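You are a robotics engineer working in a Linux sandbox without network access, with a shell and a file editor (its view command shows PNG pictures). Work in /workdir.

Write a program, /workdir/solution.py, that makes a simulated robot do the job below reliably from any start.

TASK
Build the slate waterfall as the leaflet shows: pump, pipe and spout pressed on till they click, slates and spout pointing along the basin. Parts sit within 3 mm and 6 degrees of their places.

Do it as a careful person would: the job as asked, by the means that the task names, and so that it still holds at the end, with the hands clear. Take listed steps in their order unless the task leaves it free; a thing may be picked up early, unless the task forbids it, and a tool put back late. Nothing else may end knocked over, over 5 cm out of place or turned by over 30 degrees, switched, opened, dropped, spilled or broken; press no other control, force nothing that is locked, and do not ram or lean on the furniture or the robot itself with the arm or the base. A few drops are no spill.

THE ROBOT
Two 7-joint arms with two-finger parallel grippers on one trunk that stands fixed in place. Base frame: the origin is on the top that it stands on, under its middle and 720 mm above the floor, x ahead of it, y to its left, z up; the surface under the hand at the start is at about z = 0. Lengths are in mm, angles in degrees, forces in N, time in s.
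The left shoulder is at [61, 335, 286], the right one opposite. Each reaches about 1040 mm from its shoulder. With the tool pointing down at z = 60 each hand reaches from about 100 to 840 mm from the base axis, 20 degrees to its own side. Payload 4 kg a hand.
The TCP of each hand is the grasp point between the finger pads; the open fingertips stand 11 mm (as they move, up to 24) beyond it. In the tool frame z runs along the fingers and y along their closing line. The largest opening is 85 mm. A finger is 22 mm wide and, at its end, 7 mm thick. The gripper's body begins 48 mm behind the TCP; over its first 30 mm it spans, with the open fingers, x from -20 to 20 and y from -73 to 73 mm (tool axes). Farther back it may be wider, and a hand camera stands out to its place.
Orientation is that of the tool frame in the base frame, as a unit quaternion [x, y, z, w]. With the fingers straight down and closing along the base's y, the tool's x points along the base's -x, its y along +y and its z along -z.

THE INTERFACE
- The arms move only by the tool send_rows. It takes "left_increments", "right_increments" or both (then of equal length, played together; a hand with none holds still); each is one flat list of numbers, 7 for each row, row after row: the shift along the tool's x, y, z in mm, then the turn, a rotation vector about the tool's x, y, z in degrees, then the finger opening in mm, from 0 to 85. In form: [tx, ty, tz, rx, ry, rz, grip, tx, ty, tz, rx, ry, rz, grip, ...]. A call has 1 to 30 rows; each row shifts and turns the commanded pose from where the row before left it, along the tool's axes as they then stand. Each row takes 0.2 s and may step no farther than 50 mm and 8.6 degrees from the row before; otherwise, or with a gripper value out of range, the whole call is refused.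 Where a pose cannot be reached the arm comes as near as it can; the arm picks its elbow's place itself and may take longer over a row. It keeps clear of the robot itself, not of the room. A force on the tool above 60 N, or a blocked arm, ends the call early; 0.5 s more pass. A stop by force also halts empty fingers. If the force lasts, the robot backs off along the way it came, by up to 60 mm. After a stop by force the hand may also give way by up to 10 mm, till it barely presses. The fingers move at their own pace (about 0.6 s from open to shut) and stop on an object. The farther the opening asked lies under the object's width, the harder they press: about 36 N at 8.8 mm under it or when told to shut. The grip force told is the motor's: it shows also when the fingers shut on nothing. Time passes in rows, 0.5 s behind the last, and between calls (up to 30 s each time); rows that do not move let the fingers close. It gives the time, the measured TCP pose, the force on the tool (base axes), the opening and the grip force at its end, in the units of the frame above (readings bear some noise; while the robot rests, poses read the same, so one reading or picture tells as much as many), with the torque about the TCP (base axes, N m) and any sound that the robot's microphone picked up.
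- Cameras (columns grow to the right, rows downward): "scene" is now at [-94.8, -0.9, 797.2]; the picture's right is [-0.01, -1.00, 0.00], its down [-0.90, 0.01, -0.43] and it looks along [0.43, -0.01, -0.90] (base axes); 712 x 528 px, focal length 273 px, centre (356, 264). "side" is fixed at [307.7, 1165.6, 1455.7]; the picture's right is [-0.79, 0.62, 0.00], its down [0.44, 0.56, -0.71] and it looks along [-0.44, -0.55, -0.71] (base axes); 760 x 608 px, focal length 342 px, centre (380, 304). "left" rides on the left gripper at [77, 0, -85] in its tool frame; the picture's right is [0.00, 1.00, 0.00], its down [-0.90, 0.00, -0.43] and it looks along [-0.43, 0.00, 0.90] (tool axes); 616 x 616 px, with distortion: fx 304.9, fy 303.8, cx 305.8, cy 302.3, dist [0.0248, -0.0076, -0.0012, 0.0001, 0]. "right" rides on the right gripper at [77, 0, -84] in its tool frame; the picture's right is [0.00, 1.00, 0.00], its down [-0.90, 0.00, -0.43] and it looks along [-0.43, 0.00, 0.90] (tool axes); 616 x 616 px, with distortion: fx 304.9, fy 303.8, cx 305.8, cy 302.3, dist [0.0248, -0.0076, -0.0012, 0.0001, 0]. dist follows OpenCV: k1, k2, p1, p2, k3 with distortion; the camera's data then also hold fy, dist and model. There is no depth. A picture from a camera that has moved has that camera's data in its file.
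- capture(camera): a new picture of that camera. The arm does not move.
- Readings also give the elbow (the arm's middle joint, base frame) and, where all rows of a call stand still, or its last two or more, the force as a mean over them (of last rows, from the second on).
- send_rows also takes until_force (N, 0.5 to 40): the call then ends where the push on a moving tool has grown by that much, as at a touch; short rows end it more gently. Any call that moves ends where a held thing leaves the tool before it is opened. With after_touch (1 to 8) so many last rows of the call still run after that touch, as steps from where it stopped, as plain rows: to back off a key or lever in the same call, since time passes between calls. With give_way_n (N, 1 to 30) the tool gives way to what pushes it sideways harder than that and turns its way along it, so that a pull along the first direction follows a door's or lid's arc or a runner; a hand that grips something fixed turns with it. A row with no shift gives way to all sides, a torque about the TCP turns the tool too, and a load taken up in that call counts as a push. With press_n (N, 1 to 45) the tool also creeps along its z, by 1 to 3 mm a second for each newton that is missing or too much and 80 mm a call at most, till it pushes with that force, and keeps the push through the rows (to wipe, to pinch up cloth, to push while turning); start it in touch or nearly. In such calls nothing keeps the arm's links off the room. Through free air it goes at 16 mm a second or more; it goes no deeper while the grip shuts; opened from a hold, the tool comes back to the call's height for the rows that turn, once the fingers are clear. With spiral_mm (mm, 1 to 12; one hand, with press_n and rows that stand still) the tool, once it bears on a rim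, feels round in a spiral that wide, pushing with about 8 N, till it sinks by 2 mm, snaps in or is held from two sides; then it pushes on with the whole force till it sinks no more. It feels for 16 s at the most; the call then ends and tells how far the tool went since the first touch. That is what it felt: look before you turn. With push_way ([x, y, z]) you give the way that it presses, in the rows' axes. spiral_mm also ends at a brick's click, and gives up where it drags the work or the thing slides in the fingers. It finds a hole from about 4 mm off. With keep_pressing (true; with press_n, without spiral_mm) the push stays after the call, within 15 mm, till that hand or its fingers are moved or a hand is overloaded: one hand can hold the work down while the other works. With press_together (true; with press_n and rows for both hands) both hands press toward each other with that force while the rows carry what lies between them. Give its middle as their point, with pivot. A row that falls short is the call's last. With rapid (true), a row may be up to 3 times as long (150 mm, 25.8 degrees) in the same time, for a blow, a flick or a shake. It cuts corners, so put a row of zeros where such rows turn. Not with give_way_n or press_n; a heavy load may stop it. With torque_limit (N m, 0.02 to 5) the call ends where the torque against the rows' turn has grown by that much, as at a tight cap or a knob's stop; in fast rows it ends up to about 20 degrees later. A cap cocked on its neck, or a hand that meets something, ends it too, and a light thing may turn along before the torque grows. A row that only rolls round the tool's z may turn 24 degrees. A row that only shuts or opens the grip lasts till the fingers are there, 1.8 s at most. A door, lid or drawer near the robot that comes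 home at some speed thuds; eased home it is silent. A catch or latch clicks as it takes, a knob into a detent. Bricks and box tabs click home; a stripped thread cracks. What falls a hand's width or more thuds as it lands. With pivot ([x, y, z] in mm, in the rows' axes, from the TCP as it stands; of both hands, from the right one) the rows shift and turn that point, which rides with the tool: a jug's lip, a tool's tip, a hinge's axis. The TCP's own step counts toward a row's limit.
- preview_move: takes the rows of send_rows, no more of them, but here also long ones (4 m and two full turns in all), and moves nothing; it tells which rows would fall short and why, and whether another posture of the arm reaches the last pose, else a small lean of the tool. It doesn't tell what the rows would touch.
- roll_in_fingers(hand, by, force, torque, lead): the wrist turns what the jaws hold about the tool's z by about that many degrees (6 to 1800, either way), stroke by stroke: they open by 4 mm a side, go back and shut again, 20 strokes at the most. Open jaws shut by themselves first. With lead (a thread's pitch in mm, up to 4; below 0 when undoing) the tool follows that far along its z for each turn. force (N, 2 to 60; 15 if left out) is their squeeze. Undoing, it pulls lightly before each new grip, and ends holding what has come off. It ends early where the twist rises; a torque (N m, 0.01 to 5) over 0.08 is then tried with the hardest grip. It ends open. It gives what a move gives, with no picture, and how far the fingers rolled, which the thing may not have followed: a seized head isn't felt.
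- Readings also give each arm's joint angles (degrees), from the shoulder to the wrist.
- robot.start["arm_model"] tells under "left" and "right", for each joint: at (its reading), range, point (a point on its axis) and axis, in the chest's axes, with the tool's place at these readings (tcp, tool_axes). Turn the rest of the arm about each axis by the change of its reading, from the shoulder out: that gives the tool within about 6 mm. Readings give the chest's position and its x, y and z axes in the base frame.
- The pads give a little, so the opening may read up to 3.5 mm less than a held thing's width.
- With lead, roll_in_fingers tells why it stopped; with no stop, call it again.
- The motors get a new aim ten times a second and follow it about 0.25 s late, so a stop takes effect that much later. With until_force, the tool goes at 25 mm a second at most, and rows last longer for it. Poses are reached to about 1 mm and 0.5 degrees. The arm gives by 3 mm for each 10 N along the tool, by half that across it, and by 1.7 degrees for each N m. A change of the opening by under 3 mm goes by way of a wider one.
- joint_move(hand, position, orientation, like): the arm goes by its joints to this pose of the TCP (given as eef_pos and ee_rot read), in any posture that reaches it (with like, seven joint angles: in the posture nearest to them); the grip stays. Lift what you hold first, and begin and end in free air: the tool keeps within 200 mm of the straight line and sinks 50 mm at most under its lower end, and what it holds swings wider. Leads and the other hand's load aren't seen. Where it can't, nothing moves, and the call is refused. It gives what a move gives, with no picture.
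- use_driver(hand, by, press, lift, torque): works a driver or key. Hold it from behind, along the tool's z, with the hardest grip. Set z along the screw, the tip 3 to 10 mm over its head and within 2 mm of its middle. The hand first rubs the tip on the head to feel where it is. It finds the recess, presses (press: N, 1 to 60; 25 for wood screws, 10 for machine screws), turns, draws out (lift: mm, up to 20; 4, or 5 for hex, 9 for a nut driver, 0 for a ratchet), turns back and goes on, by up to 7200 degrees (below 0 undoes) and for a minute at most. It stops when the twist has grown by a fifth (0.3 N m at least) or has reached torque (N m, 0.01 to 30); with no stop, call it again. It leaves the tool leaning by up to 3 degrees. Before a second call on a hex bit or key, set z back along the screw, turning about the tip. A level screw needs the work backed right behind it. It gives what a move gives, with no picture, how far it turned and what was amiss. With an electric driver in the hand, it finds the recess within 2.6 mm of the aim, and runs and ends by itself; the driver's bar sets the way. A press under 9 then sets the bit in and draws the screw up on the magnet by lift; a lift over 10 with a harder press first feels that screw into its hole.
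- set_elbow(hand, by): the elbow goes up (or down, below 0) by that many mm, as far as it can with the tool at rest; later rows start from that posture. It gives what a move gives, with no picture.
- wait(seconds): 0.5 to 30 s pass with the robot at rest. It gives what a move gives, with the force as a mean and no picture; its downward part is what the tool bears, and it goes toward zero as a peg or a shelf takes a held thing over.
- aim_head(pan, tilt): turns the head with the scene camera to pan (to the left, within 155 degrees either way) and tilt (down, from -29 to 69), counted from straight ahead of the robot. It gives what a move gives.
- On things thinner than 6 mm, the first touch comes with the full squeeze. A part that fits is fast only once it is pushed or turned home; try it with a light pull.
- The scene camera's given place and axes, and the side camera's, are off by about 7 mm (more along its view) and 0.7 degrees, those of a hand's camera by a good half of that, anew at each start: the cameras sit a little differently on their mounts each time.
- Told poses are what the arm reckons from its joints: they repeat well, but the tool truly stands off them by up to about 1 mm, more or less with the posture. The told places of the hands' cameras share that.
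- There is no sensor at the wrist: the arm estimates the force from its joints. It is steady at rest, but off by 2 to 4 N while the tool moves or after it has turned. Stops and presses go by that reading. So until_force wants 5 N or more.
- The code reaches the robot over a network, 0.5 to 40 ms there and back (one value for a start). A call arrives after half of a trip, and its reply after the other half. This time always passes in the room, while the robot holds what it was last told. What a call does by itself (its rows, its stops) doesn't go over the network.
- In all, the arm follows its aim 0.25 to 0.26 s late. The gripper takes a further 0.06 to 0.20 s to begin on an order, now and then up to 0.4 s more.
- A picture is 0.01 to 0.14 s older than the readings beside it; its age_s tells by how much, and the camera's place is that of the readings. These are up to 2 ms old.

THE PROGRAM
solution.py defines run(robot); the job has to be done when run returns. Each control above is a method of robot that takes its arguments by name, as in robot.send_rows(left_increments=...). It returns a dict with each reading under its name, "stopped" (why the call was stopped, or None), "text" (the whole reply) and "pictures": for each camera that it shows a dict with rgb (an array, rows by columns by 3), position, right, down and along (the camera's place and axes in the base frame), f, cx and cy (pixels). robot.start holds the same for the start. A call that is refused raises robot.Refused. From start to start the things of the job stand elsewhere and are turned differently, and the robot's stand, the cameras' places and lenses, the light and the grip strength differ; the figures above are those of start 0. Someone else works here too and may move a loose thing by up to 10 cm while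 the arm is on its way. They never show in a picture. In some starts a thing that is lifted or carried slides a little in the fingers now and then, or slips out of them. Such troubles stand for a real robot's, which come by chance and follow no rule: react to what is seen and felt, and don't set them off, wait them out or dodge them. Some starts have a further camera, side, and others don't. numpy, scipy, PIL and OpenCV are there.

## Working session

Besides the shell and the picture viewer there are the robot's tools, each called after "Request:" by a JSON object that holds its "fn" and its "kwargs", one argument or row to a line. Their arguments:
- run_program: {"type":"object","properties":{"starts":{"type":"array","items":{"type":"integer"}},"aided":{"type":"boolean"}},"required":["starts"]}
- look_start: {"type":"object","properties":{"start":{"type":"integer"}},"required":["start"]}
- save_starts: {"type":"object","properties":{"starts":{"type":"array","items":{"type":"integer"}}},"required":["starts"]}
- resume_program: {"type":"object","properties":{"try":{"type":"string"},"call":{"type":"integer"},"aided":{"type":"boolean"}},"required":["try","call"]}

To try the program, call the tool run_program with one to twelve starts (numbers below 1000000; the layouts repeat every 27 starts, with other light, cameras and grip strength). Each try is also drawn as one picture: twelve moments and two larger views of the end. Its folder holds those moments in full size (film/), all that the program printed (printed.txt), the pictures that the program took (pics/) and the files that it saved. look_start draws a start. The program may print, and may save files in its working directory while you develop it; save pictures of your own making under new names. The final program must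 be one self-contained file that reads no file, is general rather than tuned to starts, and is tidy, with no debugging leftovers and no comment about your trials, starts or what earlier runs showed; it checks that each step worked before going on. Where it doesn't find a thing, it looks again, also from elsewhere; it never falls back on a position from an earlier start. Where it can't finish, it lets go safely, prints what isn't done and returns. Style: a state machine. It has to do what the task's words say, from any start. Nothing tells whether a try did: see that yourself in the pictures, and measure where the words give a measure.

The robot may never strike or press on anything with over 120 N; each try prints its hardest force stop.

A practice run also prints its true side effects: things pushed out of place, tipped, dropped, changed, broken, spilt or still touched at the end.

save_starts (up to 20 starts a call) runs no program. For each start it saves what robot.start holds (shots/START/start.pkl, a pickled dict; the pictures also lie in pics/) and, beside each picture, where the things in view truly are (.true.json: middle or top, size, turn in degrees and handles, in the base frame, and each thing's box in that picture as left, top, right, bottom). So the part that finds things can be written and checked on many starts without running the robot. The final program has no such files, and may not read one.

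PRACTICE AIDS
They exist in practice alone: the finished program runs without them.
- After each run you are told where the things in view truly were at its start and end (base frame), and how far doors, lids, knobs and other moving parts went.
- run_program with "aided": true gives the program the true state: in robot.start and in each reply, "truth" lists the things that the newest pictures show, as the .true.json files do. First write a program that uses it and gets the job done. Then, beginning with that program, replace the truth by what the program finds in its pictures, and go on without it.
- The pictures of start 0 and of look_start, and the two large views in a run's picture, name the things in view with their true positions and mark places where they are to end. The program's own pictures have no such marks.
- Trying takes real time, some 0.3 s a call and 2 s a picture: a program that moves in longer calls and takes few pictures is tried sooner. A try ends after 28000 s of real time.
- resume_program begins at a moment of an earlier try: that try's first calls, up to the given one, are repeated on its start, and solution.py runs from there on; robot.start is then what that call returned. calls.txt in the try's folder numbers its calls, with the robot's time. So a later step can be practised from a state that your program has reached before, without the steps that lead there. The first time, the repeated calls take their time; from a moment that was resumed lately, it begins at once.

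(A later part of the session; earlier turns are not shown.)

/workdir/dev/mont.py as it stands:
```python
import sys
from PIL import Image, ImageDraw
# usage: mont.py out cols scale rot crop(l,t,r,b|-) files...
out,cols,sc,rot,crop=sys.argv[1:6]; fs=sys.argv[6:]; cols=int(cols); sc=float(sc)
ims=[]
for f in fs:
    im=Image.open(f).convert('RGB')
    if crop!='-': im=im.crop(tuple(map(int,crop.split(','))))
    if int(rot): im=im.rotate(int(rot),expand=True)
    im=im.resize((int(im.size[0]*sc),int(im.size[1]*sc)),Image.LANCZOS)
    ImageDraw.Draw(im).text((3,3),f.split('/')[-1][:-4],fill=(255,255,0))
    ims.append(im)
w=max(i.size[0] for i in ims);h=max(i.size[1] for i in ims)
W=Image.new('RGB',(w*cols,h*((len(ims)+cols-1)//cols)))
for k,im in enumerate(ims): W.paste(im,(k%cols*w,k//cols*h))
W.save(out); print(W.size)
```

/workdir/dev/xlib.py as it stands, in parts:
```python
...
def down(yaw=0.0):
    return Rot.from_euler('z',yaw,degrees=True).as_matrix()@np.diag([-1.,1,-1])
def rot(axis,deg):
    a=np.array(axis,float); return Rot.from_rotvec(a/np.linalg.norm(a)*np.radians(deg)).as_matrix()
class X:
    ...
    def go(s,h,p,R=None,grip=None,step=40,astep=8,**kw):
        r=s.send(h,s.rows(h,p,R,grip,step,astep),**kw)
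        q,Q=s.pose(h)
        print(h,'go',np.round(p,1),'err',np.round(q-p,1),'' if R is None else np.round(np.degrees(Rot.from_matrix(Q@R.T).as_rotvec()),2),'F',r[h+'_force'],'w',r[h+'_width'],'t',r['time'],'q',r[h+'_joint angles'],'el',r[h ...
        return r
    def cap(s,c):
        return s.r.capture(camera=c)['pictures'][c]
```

View /tmp/a.png

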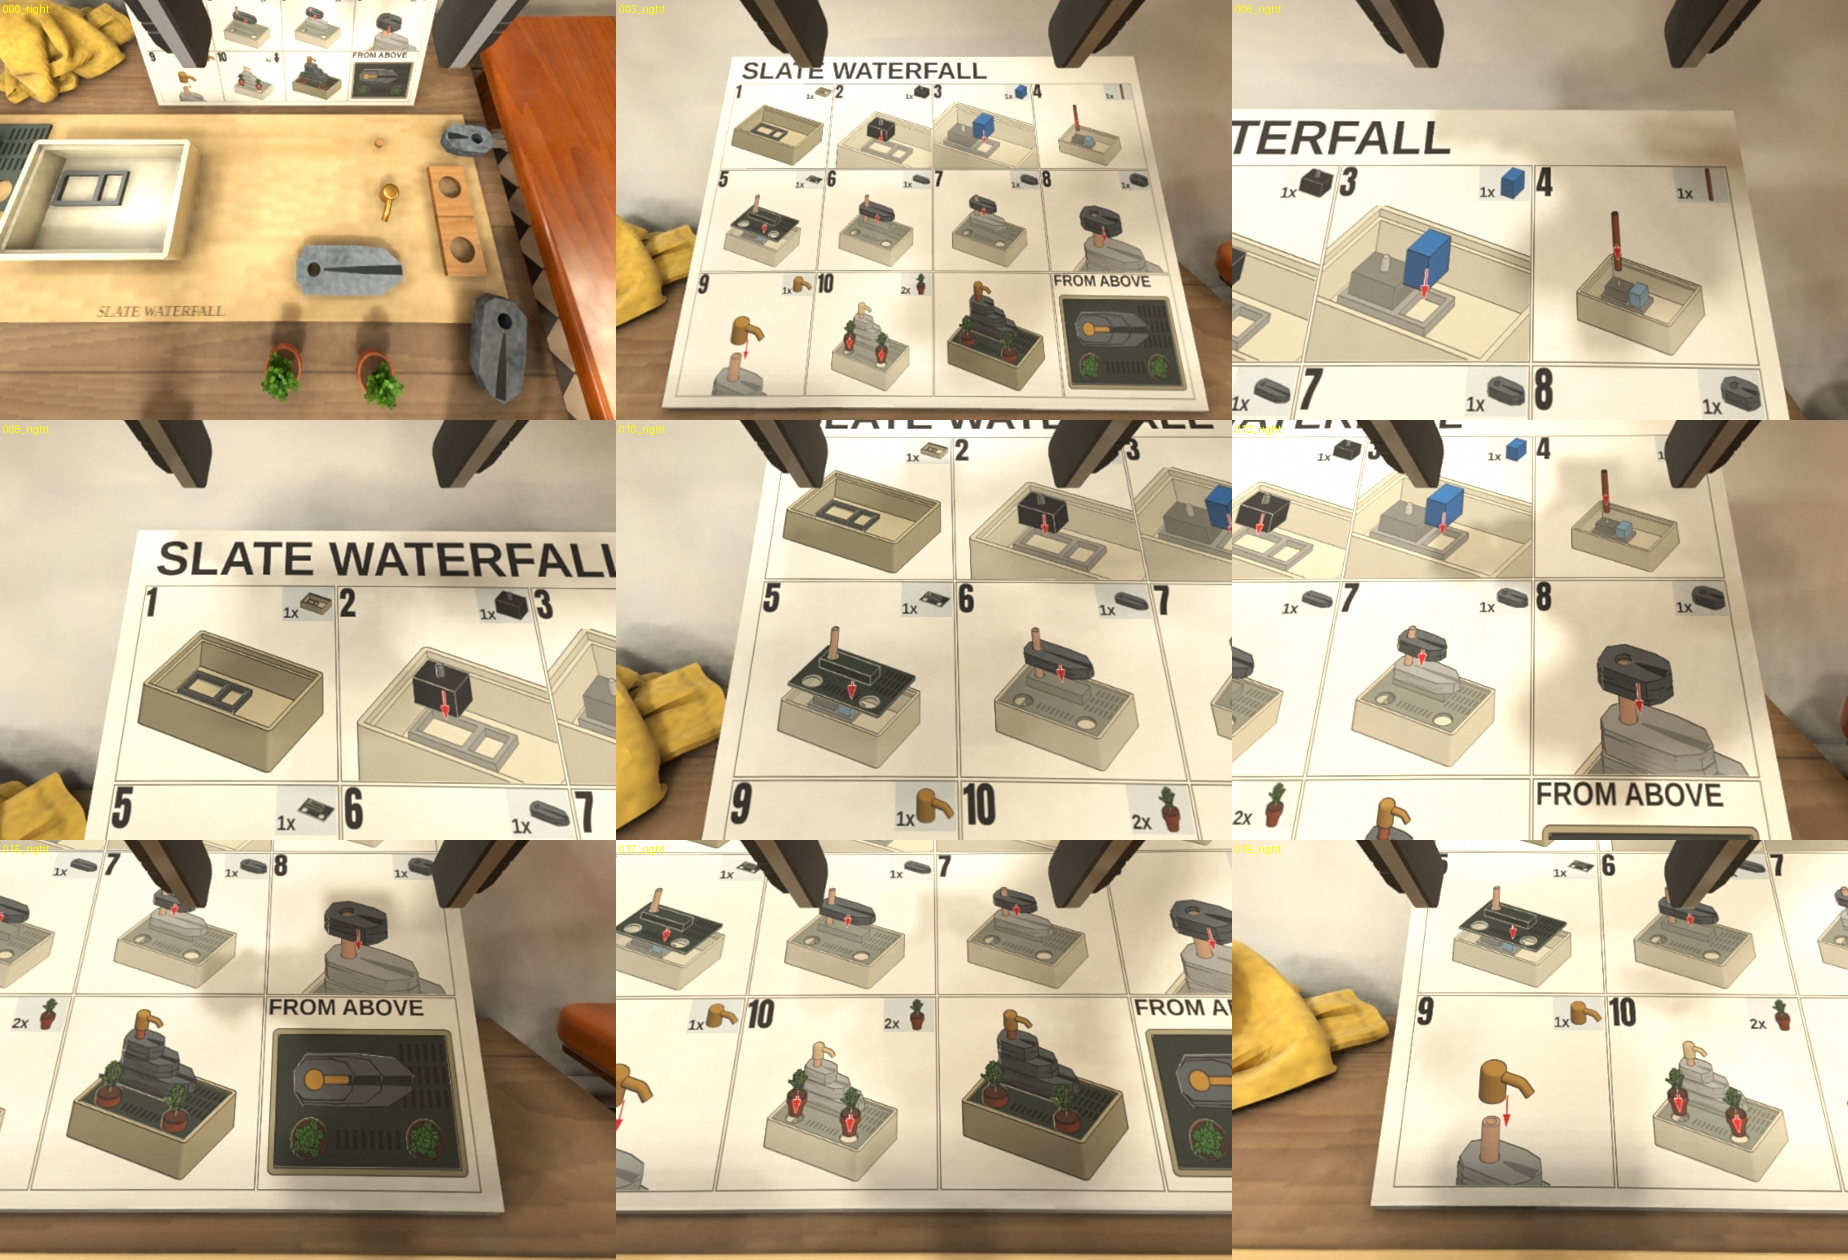

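```bash
cd /workdir && cat >> dev/xlib.py <<'E'
    def view(s,h,target,yaw,tilt,dist,joint=False):
        R=down(yaw)@rot([0,1,0],-tilt)
        cam=np.array(target,float)-dist*R@np.array([-0.15,0,0.989])
        p=cam-R@np.array([77,0,-85.])
        try:
            if joint:
                r=s.r.joint_move(hand=h,position=list(map(float,p)),orientation=list(map(float,Rot.from_matrix(R).as_quat())))
                s.last.update(r); print(h,'jm',np.round(p),r['stopped'],r['time'],r[h+'_eef_pos'],r[h+'_joint angles'])
            else: s.go(h,p,R)
            s.cap(h)
        except s.r.Refused as e: print('refused',e)
E
cat dev/xlib.py - > solution.py <<'E'
def run(robot):
    x=X(robot)
    x.go('right',[300,-330,250],down())
    x.go('left',[300,200,220],down())
    for pan,tilt in ((0,35),(50,40),(-50,40)):
        robot.aim_head(pan=pan,tilt=tilt); x.cap('scene')
    L='left'
    print(robot.preview_move(left_increments=[0,0,0,0,0,90,85])['text'])
    print(robot.preview_move(left_increments=[0,0,0,0,0,-90,85, 0,900,0,0,0,0,85]))
    B=[360,130,30]
    x.view(L,[347,110,40],0,0,260)
    x.view(L,B,0,0,190)
    x.view(L,B,0,35,200)
    x.view(L,B,-90,0,220)
    x.view(L,B,-90,30,200)
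    x.view(L,B,-170,0,220)
    G=[402,345,20]
    x.go(L,[340,200,220],down(-120))
    x.view(L,G,-170,0,280)
    x.view(L,G,-90,0,290)
    x.view(L,G,0,0,290)
    x.view(L,[402,320,20],0,0,180)
    x.view(L,[402,320,20],0,0,290)
    x.view(L,[272,415,139],-90,0,170)
    x.view(L,[272,415,100],-150,0,230)
    x.view(L,[210,320,30],-150,0,280)
    x.view(L,[190,314,25],-180,0,170)
    x.view(L,[190,314,25],-180,45,170)
    x.view(L,[190,314,25],-230,50,170)
    x.view(L,[190,314,25],-270,50,150)
    x.view(L,[210,314,25],-270,20,180)
    x.go(L,[250,300,250],down(-180))
    Rr='right'
    x.view(Rr,[300,-220,20],0,0,260)
    x.view(Rr,[263,-205,20],0,0,190)
    x.view(Rr,[343,-260,24],0,0,140)
    x.view(Rr,[343,-260,24],90,0,200)
    x.view(Rr,[343,-260,24],90,55,130)
    x.view(Rr,[263,-205,20],90,50,190)
    x.view(Rr,[263,-205,20],180,0,230)
    x.view(Rr,[263,-205,20],180,55,170)
    x.view(Rr,[170,-127,46],180,65,190)
    x.view(Rr,[170,-127,46],180,0,220)
    x.view(Rr,[188,-369,20],180,0,240)
    x.view(Rr,[188,-369,20],180,0,170)
    x.view(Rr,[188,-369,20],180,50,170)
    x.view(Rr,[437,-388,20],90,0,170)
    x.view(Rr,[437,-388,20],0,0,150)
    x.view(Rr,[437,-388,20],0,50,160)
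    x.go('right',[330,-200,250],down())
E
```

```text
(no output)
```

Request:
{"fn": "run_program", "kwargs": {
  "starts": [1],
  "aided": true
}}

```text
start 1: the program ran to its end; ended at 67 s after 83 calls; force stops 0; side effects: none; picture: runs/004_start1/film.png
truly, at the start (base frame, mm): filter block middle [248.0, 327.0, 27.0], turned -56.0 degrees; basin grate middle [402.0, 345.0, 22.0], turned -90.0 degrees; long slate middle [263.0, -205.0, 20.0], turned -90.0 degrees; medium slate middle [188.0, -369.0, 18.0], turned 165.0 degrees; short slate middle [437.0, -388.0, 21.0], turned 83.0 degrees; potted button fern middle [170.0, -127.0, 46.0], turned 176.0 degrees; potted button fern middle [165.0, -225.0, 46.0], turned 51.0 degrees; water pump middle [177.0, 314.0, 20.0], turned -164.0 degrees; riser pipe middle [272.0, 415.0, 75.0], turned -90.0 degrees; brass spout middle [343.0, -260.0, 24.0], turned 164.0 degrees; waterfall basin middle [347.0, 110.0, 38.0], turned -90.0 degrees; wooden shirt tray middle [565.0, -25.0, 609.0], turned -90.0 degrees; folded yellow t-shirt middle [566.0, -25.0, 616.0], turned -91.0 degrees; folded yellow t-shirt middle [568.0, -28.0, 637.0], turned -89.0 degrees; slate waterfall leaflet middle [602.0, -115.0, 133.0], turned -90.0 degrees; slate waterfall board middle [347.0, 25.0, 16.0], turned -90.0 degrees
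truly, at the end (base frame, mm): filter block middle [248.0, 327.0, 27.0], turned -56.0 degrees; basin grate middle [402.0, 345.0, 22.0], turned -90.0 degrees; long slate middle [263.0, -205.0, 20.0], turned -90.0 degrees; medium slate middle [188.0, -369.0, 18.0], turned 165.0 degrees; short slate middle [437.0, -388.0, 21.0], turned 83.0 degrees; potted button fern middle [170.0, -127.0, 46.0], turned 176.0 degrees; potted button fern middle [165.0, -225.0, 46.0], turned 51.0 degrees; water pump middle [177.0, 314.0, 20.0], turned -164.0 degrees; riser pipe middle [272.0, 415.0, 75.0], turned -90.0 degrees; brass spout middle [343.0, -260.0, 24.0], turned 164.0 degrees; kitchen scale middle [270.0, 670.0, 169.0], turned -90.0 degrees; slate waterfall leaflet middle [602.0, -115.0, 133.0], turned -90.0 degrees; slate waterfall board middle [347.0, 25.0, 16.0], turned -90.0 degrees; waterfall basin middle [347.0, 110.0, 38.0], turned -90.0 degrees; yellow t-shirt middle [610.0, 279.0, 32.0], its own corners (two of the hem, then the upper outer ends) [[531.0, 275.0, 1.0], [603.0, 283.0, 1.0], [659.0, 181.0, 1.0], [555.0, 356.0, 1.0]], the middle of its top edge [694.0, 257.0, 5.0], 20% lying open
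truly, parts that move: saucers drawer slides from 0 (shut) to 270 (open) mm: 0 at the start, 0 to 0 on the way, 0 at the end; dial turns from 0 (shut) to 355 (open) degrees: 0 at the start, 0 to 0 on the way, 0 at the end
   0.41  -0.43] F [-0.2, 2.5, -1.2] w 85.0 t 49.0 q [-34.4, 115.7, -148.0, 133.0, 71.1, 117.3, 175.2] el [364.3, -559.0, 105.9]
STOPPED stopped in row 3 (right hand): the arm was blocked (upper arm on something outside); the commanded pose is now the measured one
right go [ 263.  -252.7  123.3] err [62.1  9.5 -1.4] [-1.518e+01 -1.710e+00  1.000e-02] F [-1.3, 2.7, 1.0] w 85.0 t 50.0 q [-35.9, 116.7, -152.2, 136.3, 67.8, 116.3, 174.7] el [354.9, -564.9, 99.0]
right go [ 220.5 -205.   162.5] err [ 99.  -36.  -38.9] [ 27.27  24.6  -82.71] F [-2.3, 2.0, -0.8] w 85.0 t 50.7 q [-33.7, 115.6, -153.0, 136.4, 66.3, 117.5, 175.3] el [367.1, -556.2, 107.1]
right go [ 301.6 -205.   109.9] err [ 17.6 -34.9  14.6] [-13.94 -19.42 -85.61] F [-0.5, 1.8, -1.3] w 85.0 t 51.5 q [-33.6, 115.4, -152.9, 136.5, 66.2, 117.2, 175.0] el [367.9, -556.0, 108.0]
right go [ 242.8 -127.   133.4] err [  73.9 -111.2   -8.9] [-21.63 -26.98 -83.52] F [0.1, 1.8, 0.1] w 85.0 t 52.2 q [-33.3, 115.5, -152.7, 135.9, 65.7, 117.2, 175.4] el [369.1, -554.0, 107.1]
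right go [ 126.  -127.   178.6] err [ 0.3 -0.3  0.7] [-0.11 -0.23  0.23] F [-0.6, 2.5, 0.6] w 85.0 t 55.2 q [36.0, 81.7, -138.7, 134.7, 46.2, 115.5, 175.4] el [405.9, -99.0, 350.3]
right go [ 147.  -369.   172.4] err [-19.3 226.    6.1] [ 0.23 -0.11  0.11] F [-0.9, 3.0, -1.7] w 85.0 t 55.9 q [34.3, 80.6, -140.2, 136.8, 43.7, 113.7, 174.3] el [412.0, -109.9, 357.8]
right go [ 136.5 -369.   103.1] err [ -8.8 226.1  75.3] [0.   0.   0.11] F [0.1, 3.1, -1.2] w 85.0 t 56.6 q [34.4, 80.7, -140.1, 136.8, 43.7, 113.7, 174.4] el [412.0, -109.9, 357.8]
right go [ 218.6 -369.   112.9] err [-90.9 226.1  65.5] [  0.05 -50.     0.11] F [0.2, 3.3, -1.2] w 85.0 t 57.4 q [34.4, 80.7, -140.1, 136.8, 43.7, 113.7, 174.4] el [412.0, -109.9, 357.8]
right go [ 437.  -336.5  103.1] err [-291.1  181.9   70.6] [-0.09 -0.09 84.84] F [-1.0, 3.4, -1.5] w 85.0 t 58.1 q [27.6, 80.4, -139.4, 137.8, 43.9, 112.3, 175.4] el [434.9, -153.1, 359.9]
right go [ 491.5 -388.    83.4] err [-1.1 -1.6  0.2] [ 0.11  0.23 -0.34] F [-0.6, 1.3, 1.5] w 85.0 t 63.2 q [-49.0, 81.9, -98.9, 104.9, 79.6, 96.5, 122.7] el [323.1, -652.0, 351.9]
right go [ 415.  -388.   107.7] err [26.6 -0.1 -9.4] [-0.1  17.37  0.21] F [-0.2, 1.1, 0.5] w 85.0 t 64.7 q [-61.9, 80.8, -101.4, 145.1, 107.9, 85.7, 94.7] el [244.0, -702.0, 359.0]
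right go [ 330 -200  250] err [ 1.  -0.2  1.5] [ 0.11 -0.11 -0.34] F [1.3, 0.0, -0.4] w 85.0 t 66.7 q [-34.5, 47.1, -107.6, 113.2, 44.5, 86.2, 95.7] el [302.8, -514.0, 576.8]
```

```bash
cd /workdir; head -c 2500 runs/004_start1/printed.txt | cut -c1-900; echo; sed -E 's/ F \[[^]]*\] w [0-9.]*//' runs/004_start1/printed.txt | grep -v '^{' | sed -n 10,36p | cut -c1-200; ls runs/004_start1/pics/*.png | xargs -n1 basename | tr '\n' ' '; python3 dev/mont.py /tmp/a.png 3 0.9 0 - $(ls runs/004_start1/pics/*scene.png | tail -3)
```

```text
right go [ 300 -330  250] err [-0.1  0.2 -0.2] [0.11 0.   0.  ] F [-1.0, 1.5, 0.4] w 85.0 t 2.2 q [30.9, -7.0, 28.1, 123.6, 3.6, 62.5, 175.4] el [22.0, -360.0, 704.2]
left go [300 200 220] err [-0.4 -0.4 -0.6] [0.   0.11 0.  ] F [0.2, -1.4, 3.0] w 85.0 t 3.5 q [24.1, 2.0, -4.3, 122.4, 0.1, 55.7, 151.5] el [75.0, 328.8, 706.0]
every row is in reach
{'stopped': None, 'text': 'every row is in reach', 'every row is in reach': '', 'truth': [{'name': 'filter block', 'centre': [248.0, 327.0, 27.0], 'size': [24.0, 36.0, 34.0], 'yaw': -56.0, 'tilt': 0, 'foot_top_z': [10.0, 44.0]}, {'name': 'basin grate', 'centre': [402.0, 345.0, 22.0], 'size': [192.0, 132.0, 23.0], 'yaw': -90.0, 'tilt': 0, 'foot_top_z': [10.0, 33.0]}, {'name': 'long slate', 'centre': [263.0, -205.0, 20.0], 'size': [135.0, 56.0, 20.0], 'yaw': -90.0, 'tilt': 0, 'foot_top_z': [10.0, 30.0]}, {'name': 'medium slate', 'centre': [188.0, -369.0, 18.0], 'size': [101.0, 50.0, 22.0], 'yaw': 165.0, 'tilt': 9, 'foot_top_z': [-1.0, 37.0]}, {'name': 'short slate', 'centre': [437.0, -388.0, 21.0], 'size': [69.0, 44.0, 22.0], 'yaw': 83.0, 'tilt': 0, 'foot_top_z': [10.0, 32.0]}, {'name': 'potted button fern', 'centre': [170.0, -127.0, 46.0], 'size': [39.0, 39.0, 92.0], 'yaw': 176.0, 'tilt':

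left go [360.  145.7 151.2] err [ -8.5 -41.1  11.7] [22.85 -0.88  4.29] t 20.0 q [-18.8, 46.5, -85.8, 117.6, 53.4, 61.4, 175.6] el [341.0, 438.0, 579.9]
STOPPED stopped in row 2 (left hand): the arm was blocked (upper arm on something outside); the commanded pose is now the measured one
left go [316.7 122.4 162.6] err [ 26.5 -14.7   8.6] [-8.38  1.15 81.57] t 21.6 q [-19.1, 45.7, -89.1, 119.4, 55.1, 63.1, 173.8] el [337.1, 438.0, 584.0]
STOPPED stopped in row 2 (left hand): the arm was blocked; the commanded pose is now the measured one
left go [340 200 220] err [ -7.1 -84.6 -38.5] [-6.82 -3.94 28.57] t 23.4 q [-20.0, 46.2, -93.9, 120.8, 55.7, 66.9, 173.7] el [337.0, 444.2, 582.0]
STOPPED stopped in row 1 (left hand): the arm was blocked (upper arm on something outside); the commanded pose is now the measured one
left go [367.5 338.9 211.9] err [ -46.  -220.   -29.5] [-8.23 -1.22 77.11] t 25.0 q [-20.1, 46.2, -95.9, 122.4, 55.9, 67.7, 172.5] el [336.9, 445.0, 581.1]
STOPPED stopped in row 2 (left hand): the arm was blocked; the commanded pose is now the measured one
left go [402.  311.5 221.8] err [ -75.4 -179.7  -35.8] [-4.7  -5.68 -2.51] t 25.9 q [-22.4, 48.0, -98.4, 122.3, 56.2, 70.5, 173.0] el [340.1, 459.1, 572.0]
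left go [435.5 345.  221.8] err [-0.4 -0.1 -1.5] [-0.11 -0.11  0.11] t 28.8 q [-53.5, 42.5, -86.0, 105.0, 43.9, 76.2, 136.0] el [217.0, 562.1, 600.0]
left go [452. 320. 113.] err [-0.3 -0.1  1.3] [ 0.34  0.23 -0.11] t 30.0 q [-42.0, 50.3, -72.6, 111.2, 55.1, 64.0, 125.6] el [290.9, 551.1, 559.0]
STOPPED stopped in row 3 (left hand): the arm was blocked; the commanded pose is now the measured one
left go [435.5 320.  221.8] err [-0.3 -0.3 -3.1] [ 0.23 -0.57 -0.34] t 31.4 q [-49.6, 41.4, -85.0, 105.7, 43.7, 74.8, 132.8] el [229.1, 546.1, 604.8]
left go [272.  363.5 222.1] err [-0.2 -0.3 -0.5] [-0.24 -0.41 -0.16] t 34.4 q [-51.1, 73.3, -137.9, 129.2, 44.1, 111.6, 175.5] el [299.1, 653.1, 411.0]
left go [235.2 393.8 242.5] err [ 30.3 -27.4 -17.9] [ 0.15 -0.08 51.81] t 35.3 q [-45.9, 76.8, -143.5, 129.4, 40.7, 117.4, 175.3] el [332.0, 635.0, 386.0]
left go [179.7 302.5 221.9] err [75.5 56.1  2.2] [ 0.14 -0.08 45.62] t 36.2 q [-42.5, 76.8, -145.8, 130.8, 38.1, 117.5, 175.5] el [350.1, 619.1, 386.1]
left go [138.5 314.  108.1] err [116.8  44.6 116.1] [ 0.12 -0.12 75.62] t 37.0 q [-42.5, 76.8, -145.8, 130.8, 38.1, 117.5, 175.5] el [349.8, 618.9, 385.0]
left go [212.4 314.  120.2] err [ 42.1  43.7 103.9] [ 29.72 -38.27  71.42] t 37.7 q [-42.5, 76.6, -145.7, 130.9, 38.0, 117.3, 175.4] el [350.1, 618.1, 387.0]
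left go [209.7 290.6 117.9] err [ 44.8  67.1 106.2] [ 13.56 -59.52 116.02] t 38.5 q [-42.5, 76.7, -145.7, 130.9, 38.0, 117.3, 175.4] el [350.3, 618.0, 386.1]
left go [190.  300.5 107.5] err [ 64.5  57.2 116.6] [ -8.89 -70.68 151.01] t 39.2 q [-42.5, 76.7, -145.7, 130.9, 38.0, 117.3, 175.4] el [350.3, 618.0, 386.1]
left go [210.  329.2 129.5] err [44.5 28.5 94.6] [ -3.63 -29.02 163.24] t 40.0 q [-42.5, 76.7, -145.7, 130.9, 38.0, 117.3, 175.4] el [350.3, 618.0, 386.1]
left go [250 300 250] err [  4.5  57.7 -25.9] [ 0.12 -0.12 75.62] t 40.7 q [-42.5, 76.7, -145.7, 130.9, 38.0, 117.3, 175.4] el [350.3, 618.0, 386.1]
right go [ 338.  -220.   192.1] err [-0.2  0.3 -0.4] [-0.11  0.    0.  ] t 42.2 q [38.2, 7.7, 18.8, 122.4, -3.1, 50.3, 162.4] el [109.9, -298.2, 702.0]
right go [ 311.5 -205.   122.9] err [-0.3 -0.2  0.5] [-0.11  0.   -0.11] t 43.1 q [39.1, 14.4, 15.3, 132.0, -6.5, 34.3, 161.1] el [146.0, -266.9, 692.9]
right go [ 399.  -260.    77.5] err [ 1.3  0.3 -0.5] [0.46 0.11 0.  ] t 44.3 q [8.8, 27.4, -3.1, 123.2, 2.1, 29.5, 166.7] el [252.1, -306.1, 659.9]
right go [ 343.  -213.   136.8] err [ 0.3 -0.1  0.3] [ 0.16 -0.65  0.16] t 47.3 q [-29.9, 60.7, -98.3, 125.1, 61.9, 79.7, 175.2] el [369.1, -522.0, 497.1]
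right go [ 343.  -262.7   96.1] err [-2.1 21.8 17.8] [-23.49   0.41  -0.43] t 49.0 q [-34.4, 115.7, -148.0, 133.0, 71.1, 117.3, 175.2] el [364.3, -559.0, 105.9]
000_left.png 000_right.png 000_scene.png 000_side.png 004_scene.png 006_scene.png 008_scene.png 012_left.png 014_left.png 017_left.png 020_left.png 022_left.png 024_left.png 028_left.png 030_left.png 032_left.png 034_left.png 037_left.png 039_left.png 041_left.png 043_left.png 046_left.png 048_left.png 050_left.png 052_left.png 054_left.png 058_right.png 060_right.png 062_right.png 065_right.png 067_right.png 069_right.png 071_right.png 073_right.png 075_right.png 078_right.png 080_right.png 082_right.png 084_right.png 086_right.png 089_right.png 091_right.png (1920, 475)
```

View /tmp/a.png

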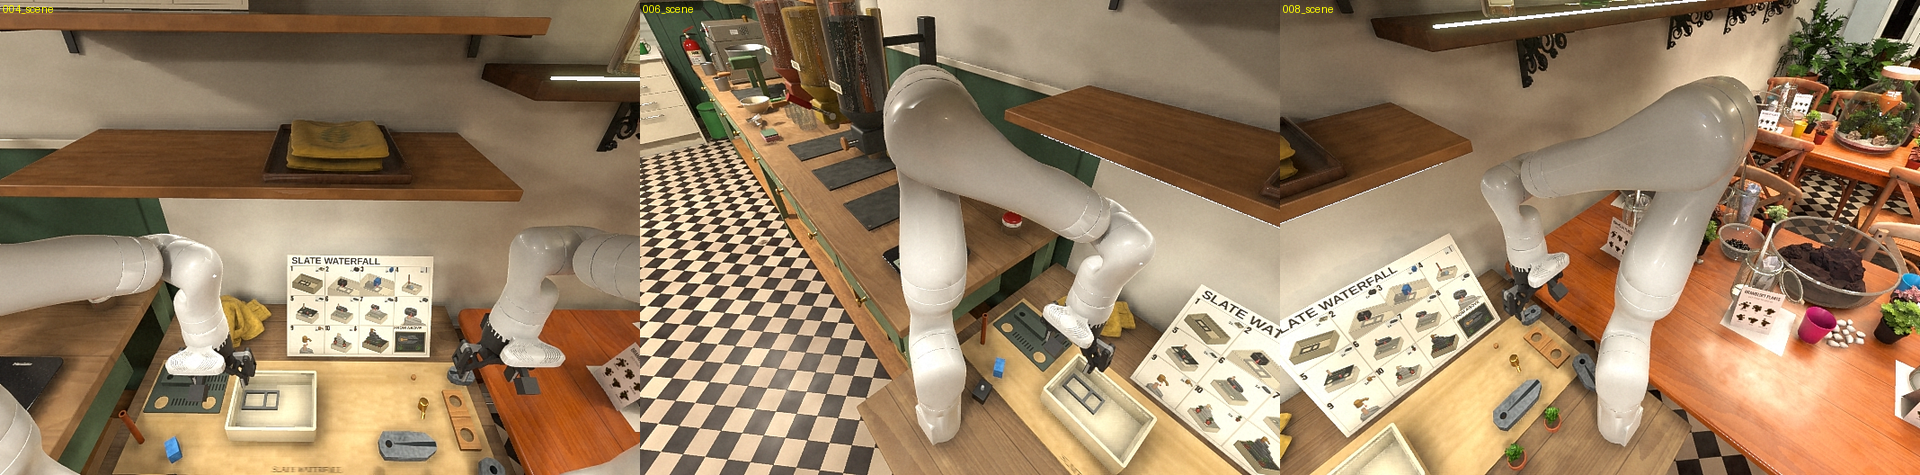

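```bash
cd /workdir; P=runs/004_start1/pics; python3 dev/mont.py /tmp/a.png 3 1.05 0 0,0,616,400 $P/012_left.png $P/014_left.png $P/017_left.png $P/032_left.png $P/034_left.png $P/039_left.png $P/060_right.png $P/062_right.png $P/089_right.png
python3 - <<'E'
import json,numpy as np
def ray(f,u,v):
    c=json.load(open(f'/workdir/runs/004_start1/pics/{f}_scene.json'))
    return np.array(c['position']),np.array(c['along'])+np.array(c['right'])*(u/0.9-c['cx'])/c['f']+np.array(c['down'])*(v/0.9-c['cy'])/c['f']
def atz(f,u,v,z):
    o,d=ray(f,u,v); return (o+d*(z-o[2])/d[2]).round()
print('shelf',atz('004',522,191,600),atz('004',457,133,600),atz('004',101,129,600),atz('006',1006-640,107,600),atz('006',1089-640,86,600),atz('008',1472-1280,140,600))
o,d=ray('004',520,201); print(o+d*(410-o[0])/d[0])
print('counter',atz('006',900-640,352,160),atz('006',1060-640,245,160),atz('004',160,285,160),atz('004',75,425,160))
print('rtable',atz('004',462,310,40),atz('004',515,470,40),atz('008',1830-1280,470,40))
print('table',atz('006',858-640,405,0),atz('006',1080-640,262,0),atz('008',1690-1280,420,0))
E
```

```text
(1938, 1260)
shelf [ 408. -333.  600.] [ 720. -335.  600.] [753. 558. 600.] [439. 558. 600.] [725. 535. 600.] [ 422. -340.  600.]
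[ 410.         -337.88397784  579.97753824]
counter [ 42. 457. 160.] [630. 448. 160.] [647. 492. 160.] [241. 496. 160.]
rtable [ 654. -467.   40.] [ 204. -417.   40.] [-342. -523.   40.]
table [-81. 493.   0.] [783. 432.   0.] [ -73. -441.    0.]
```

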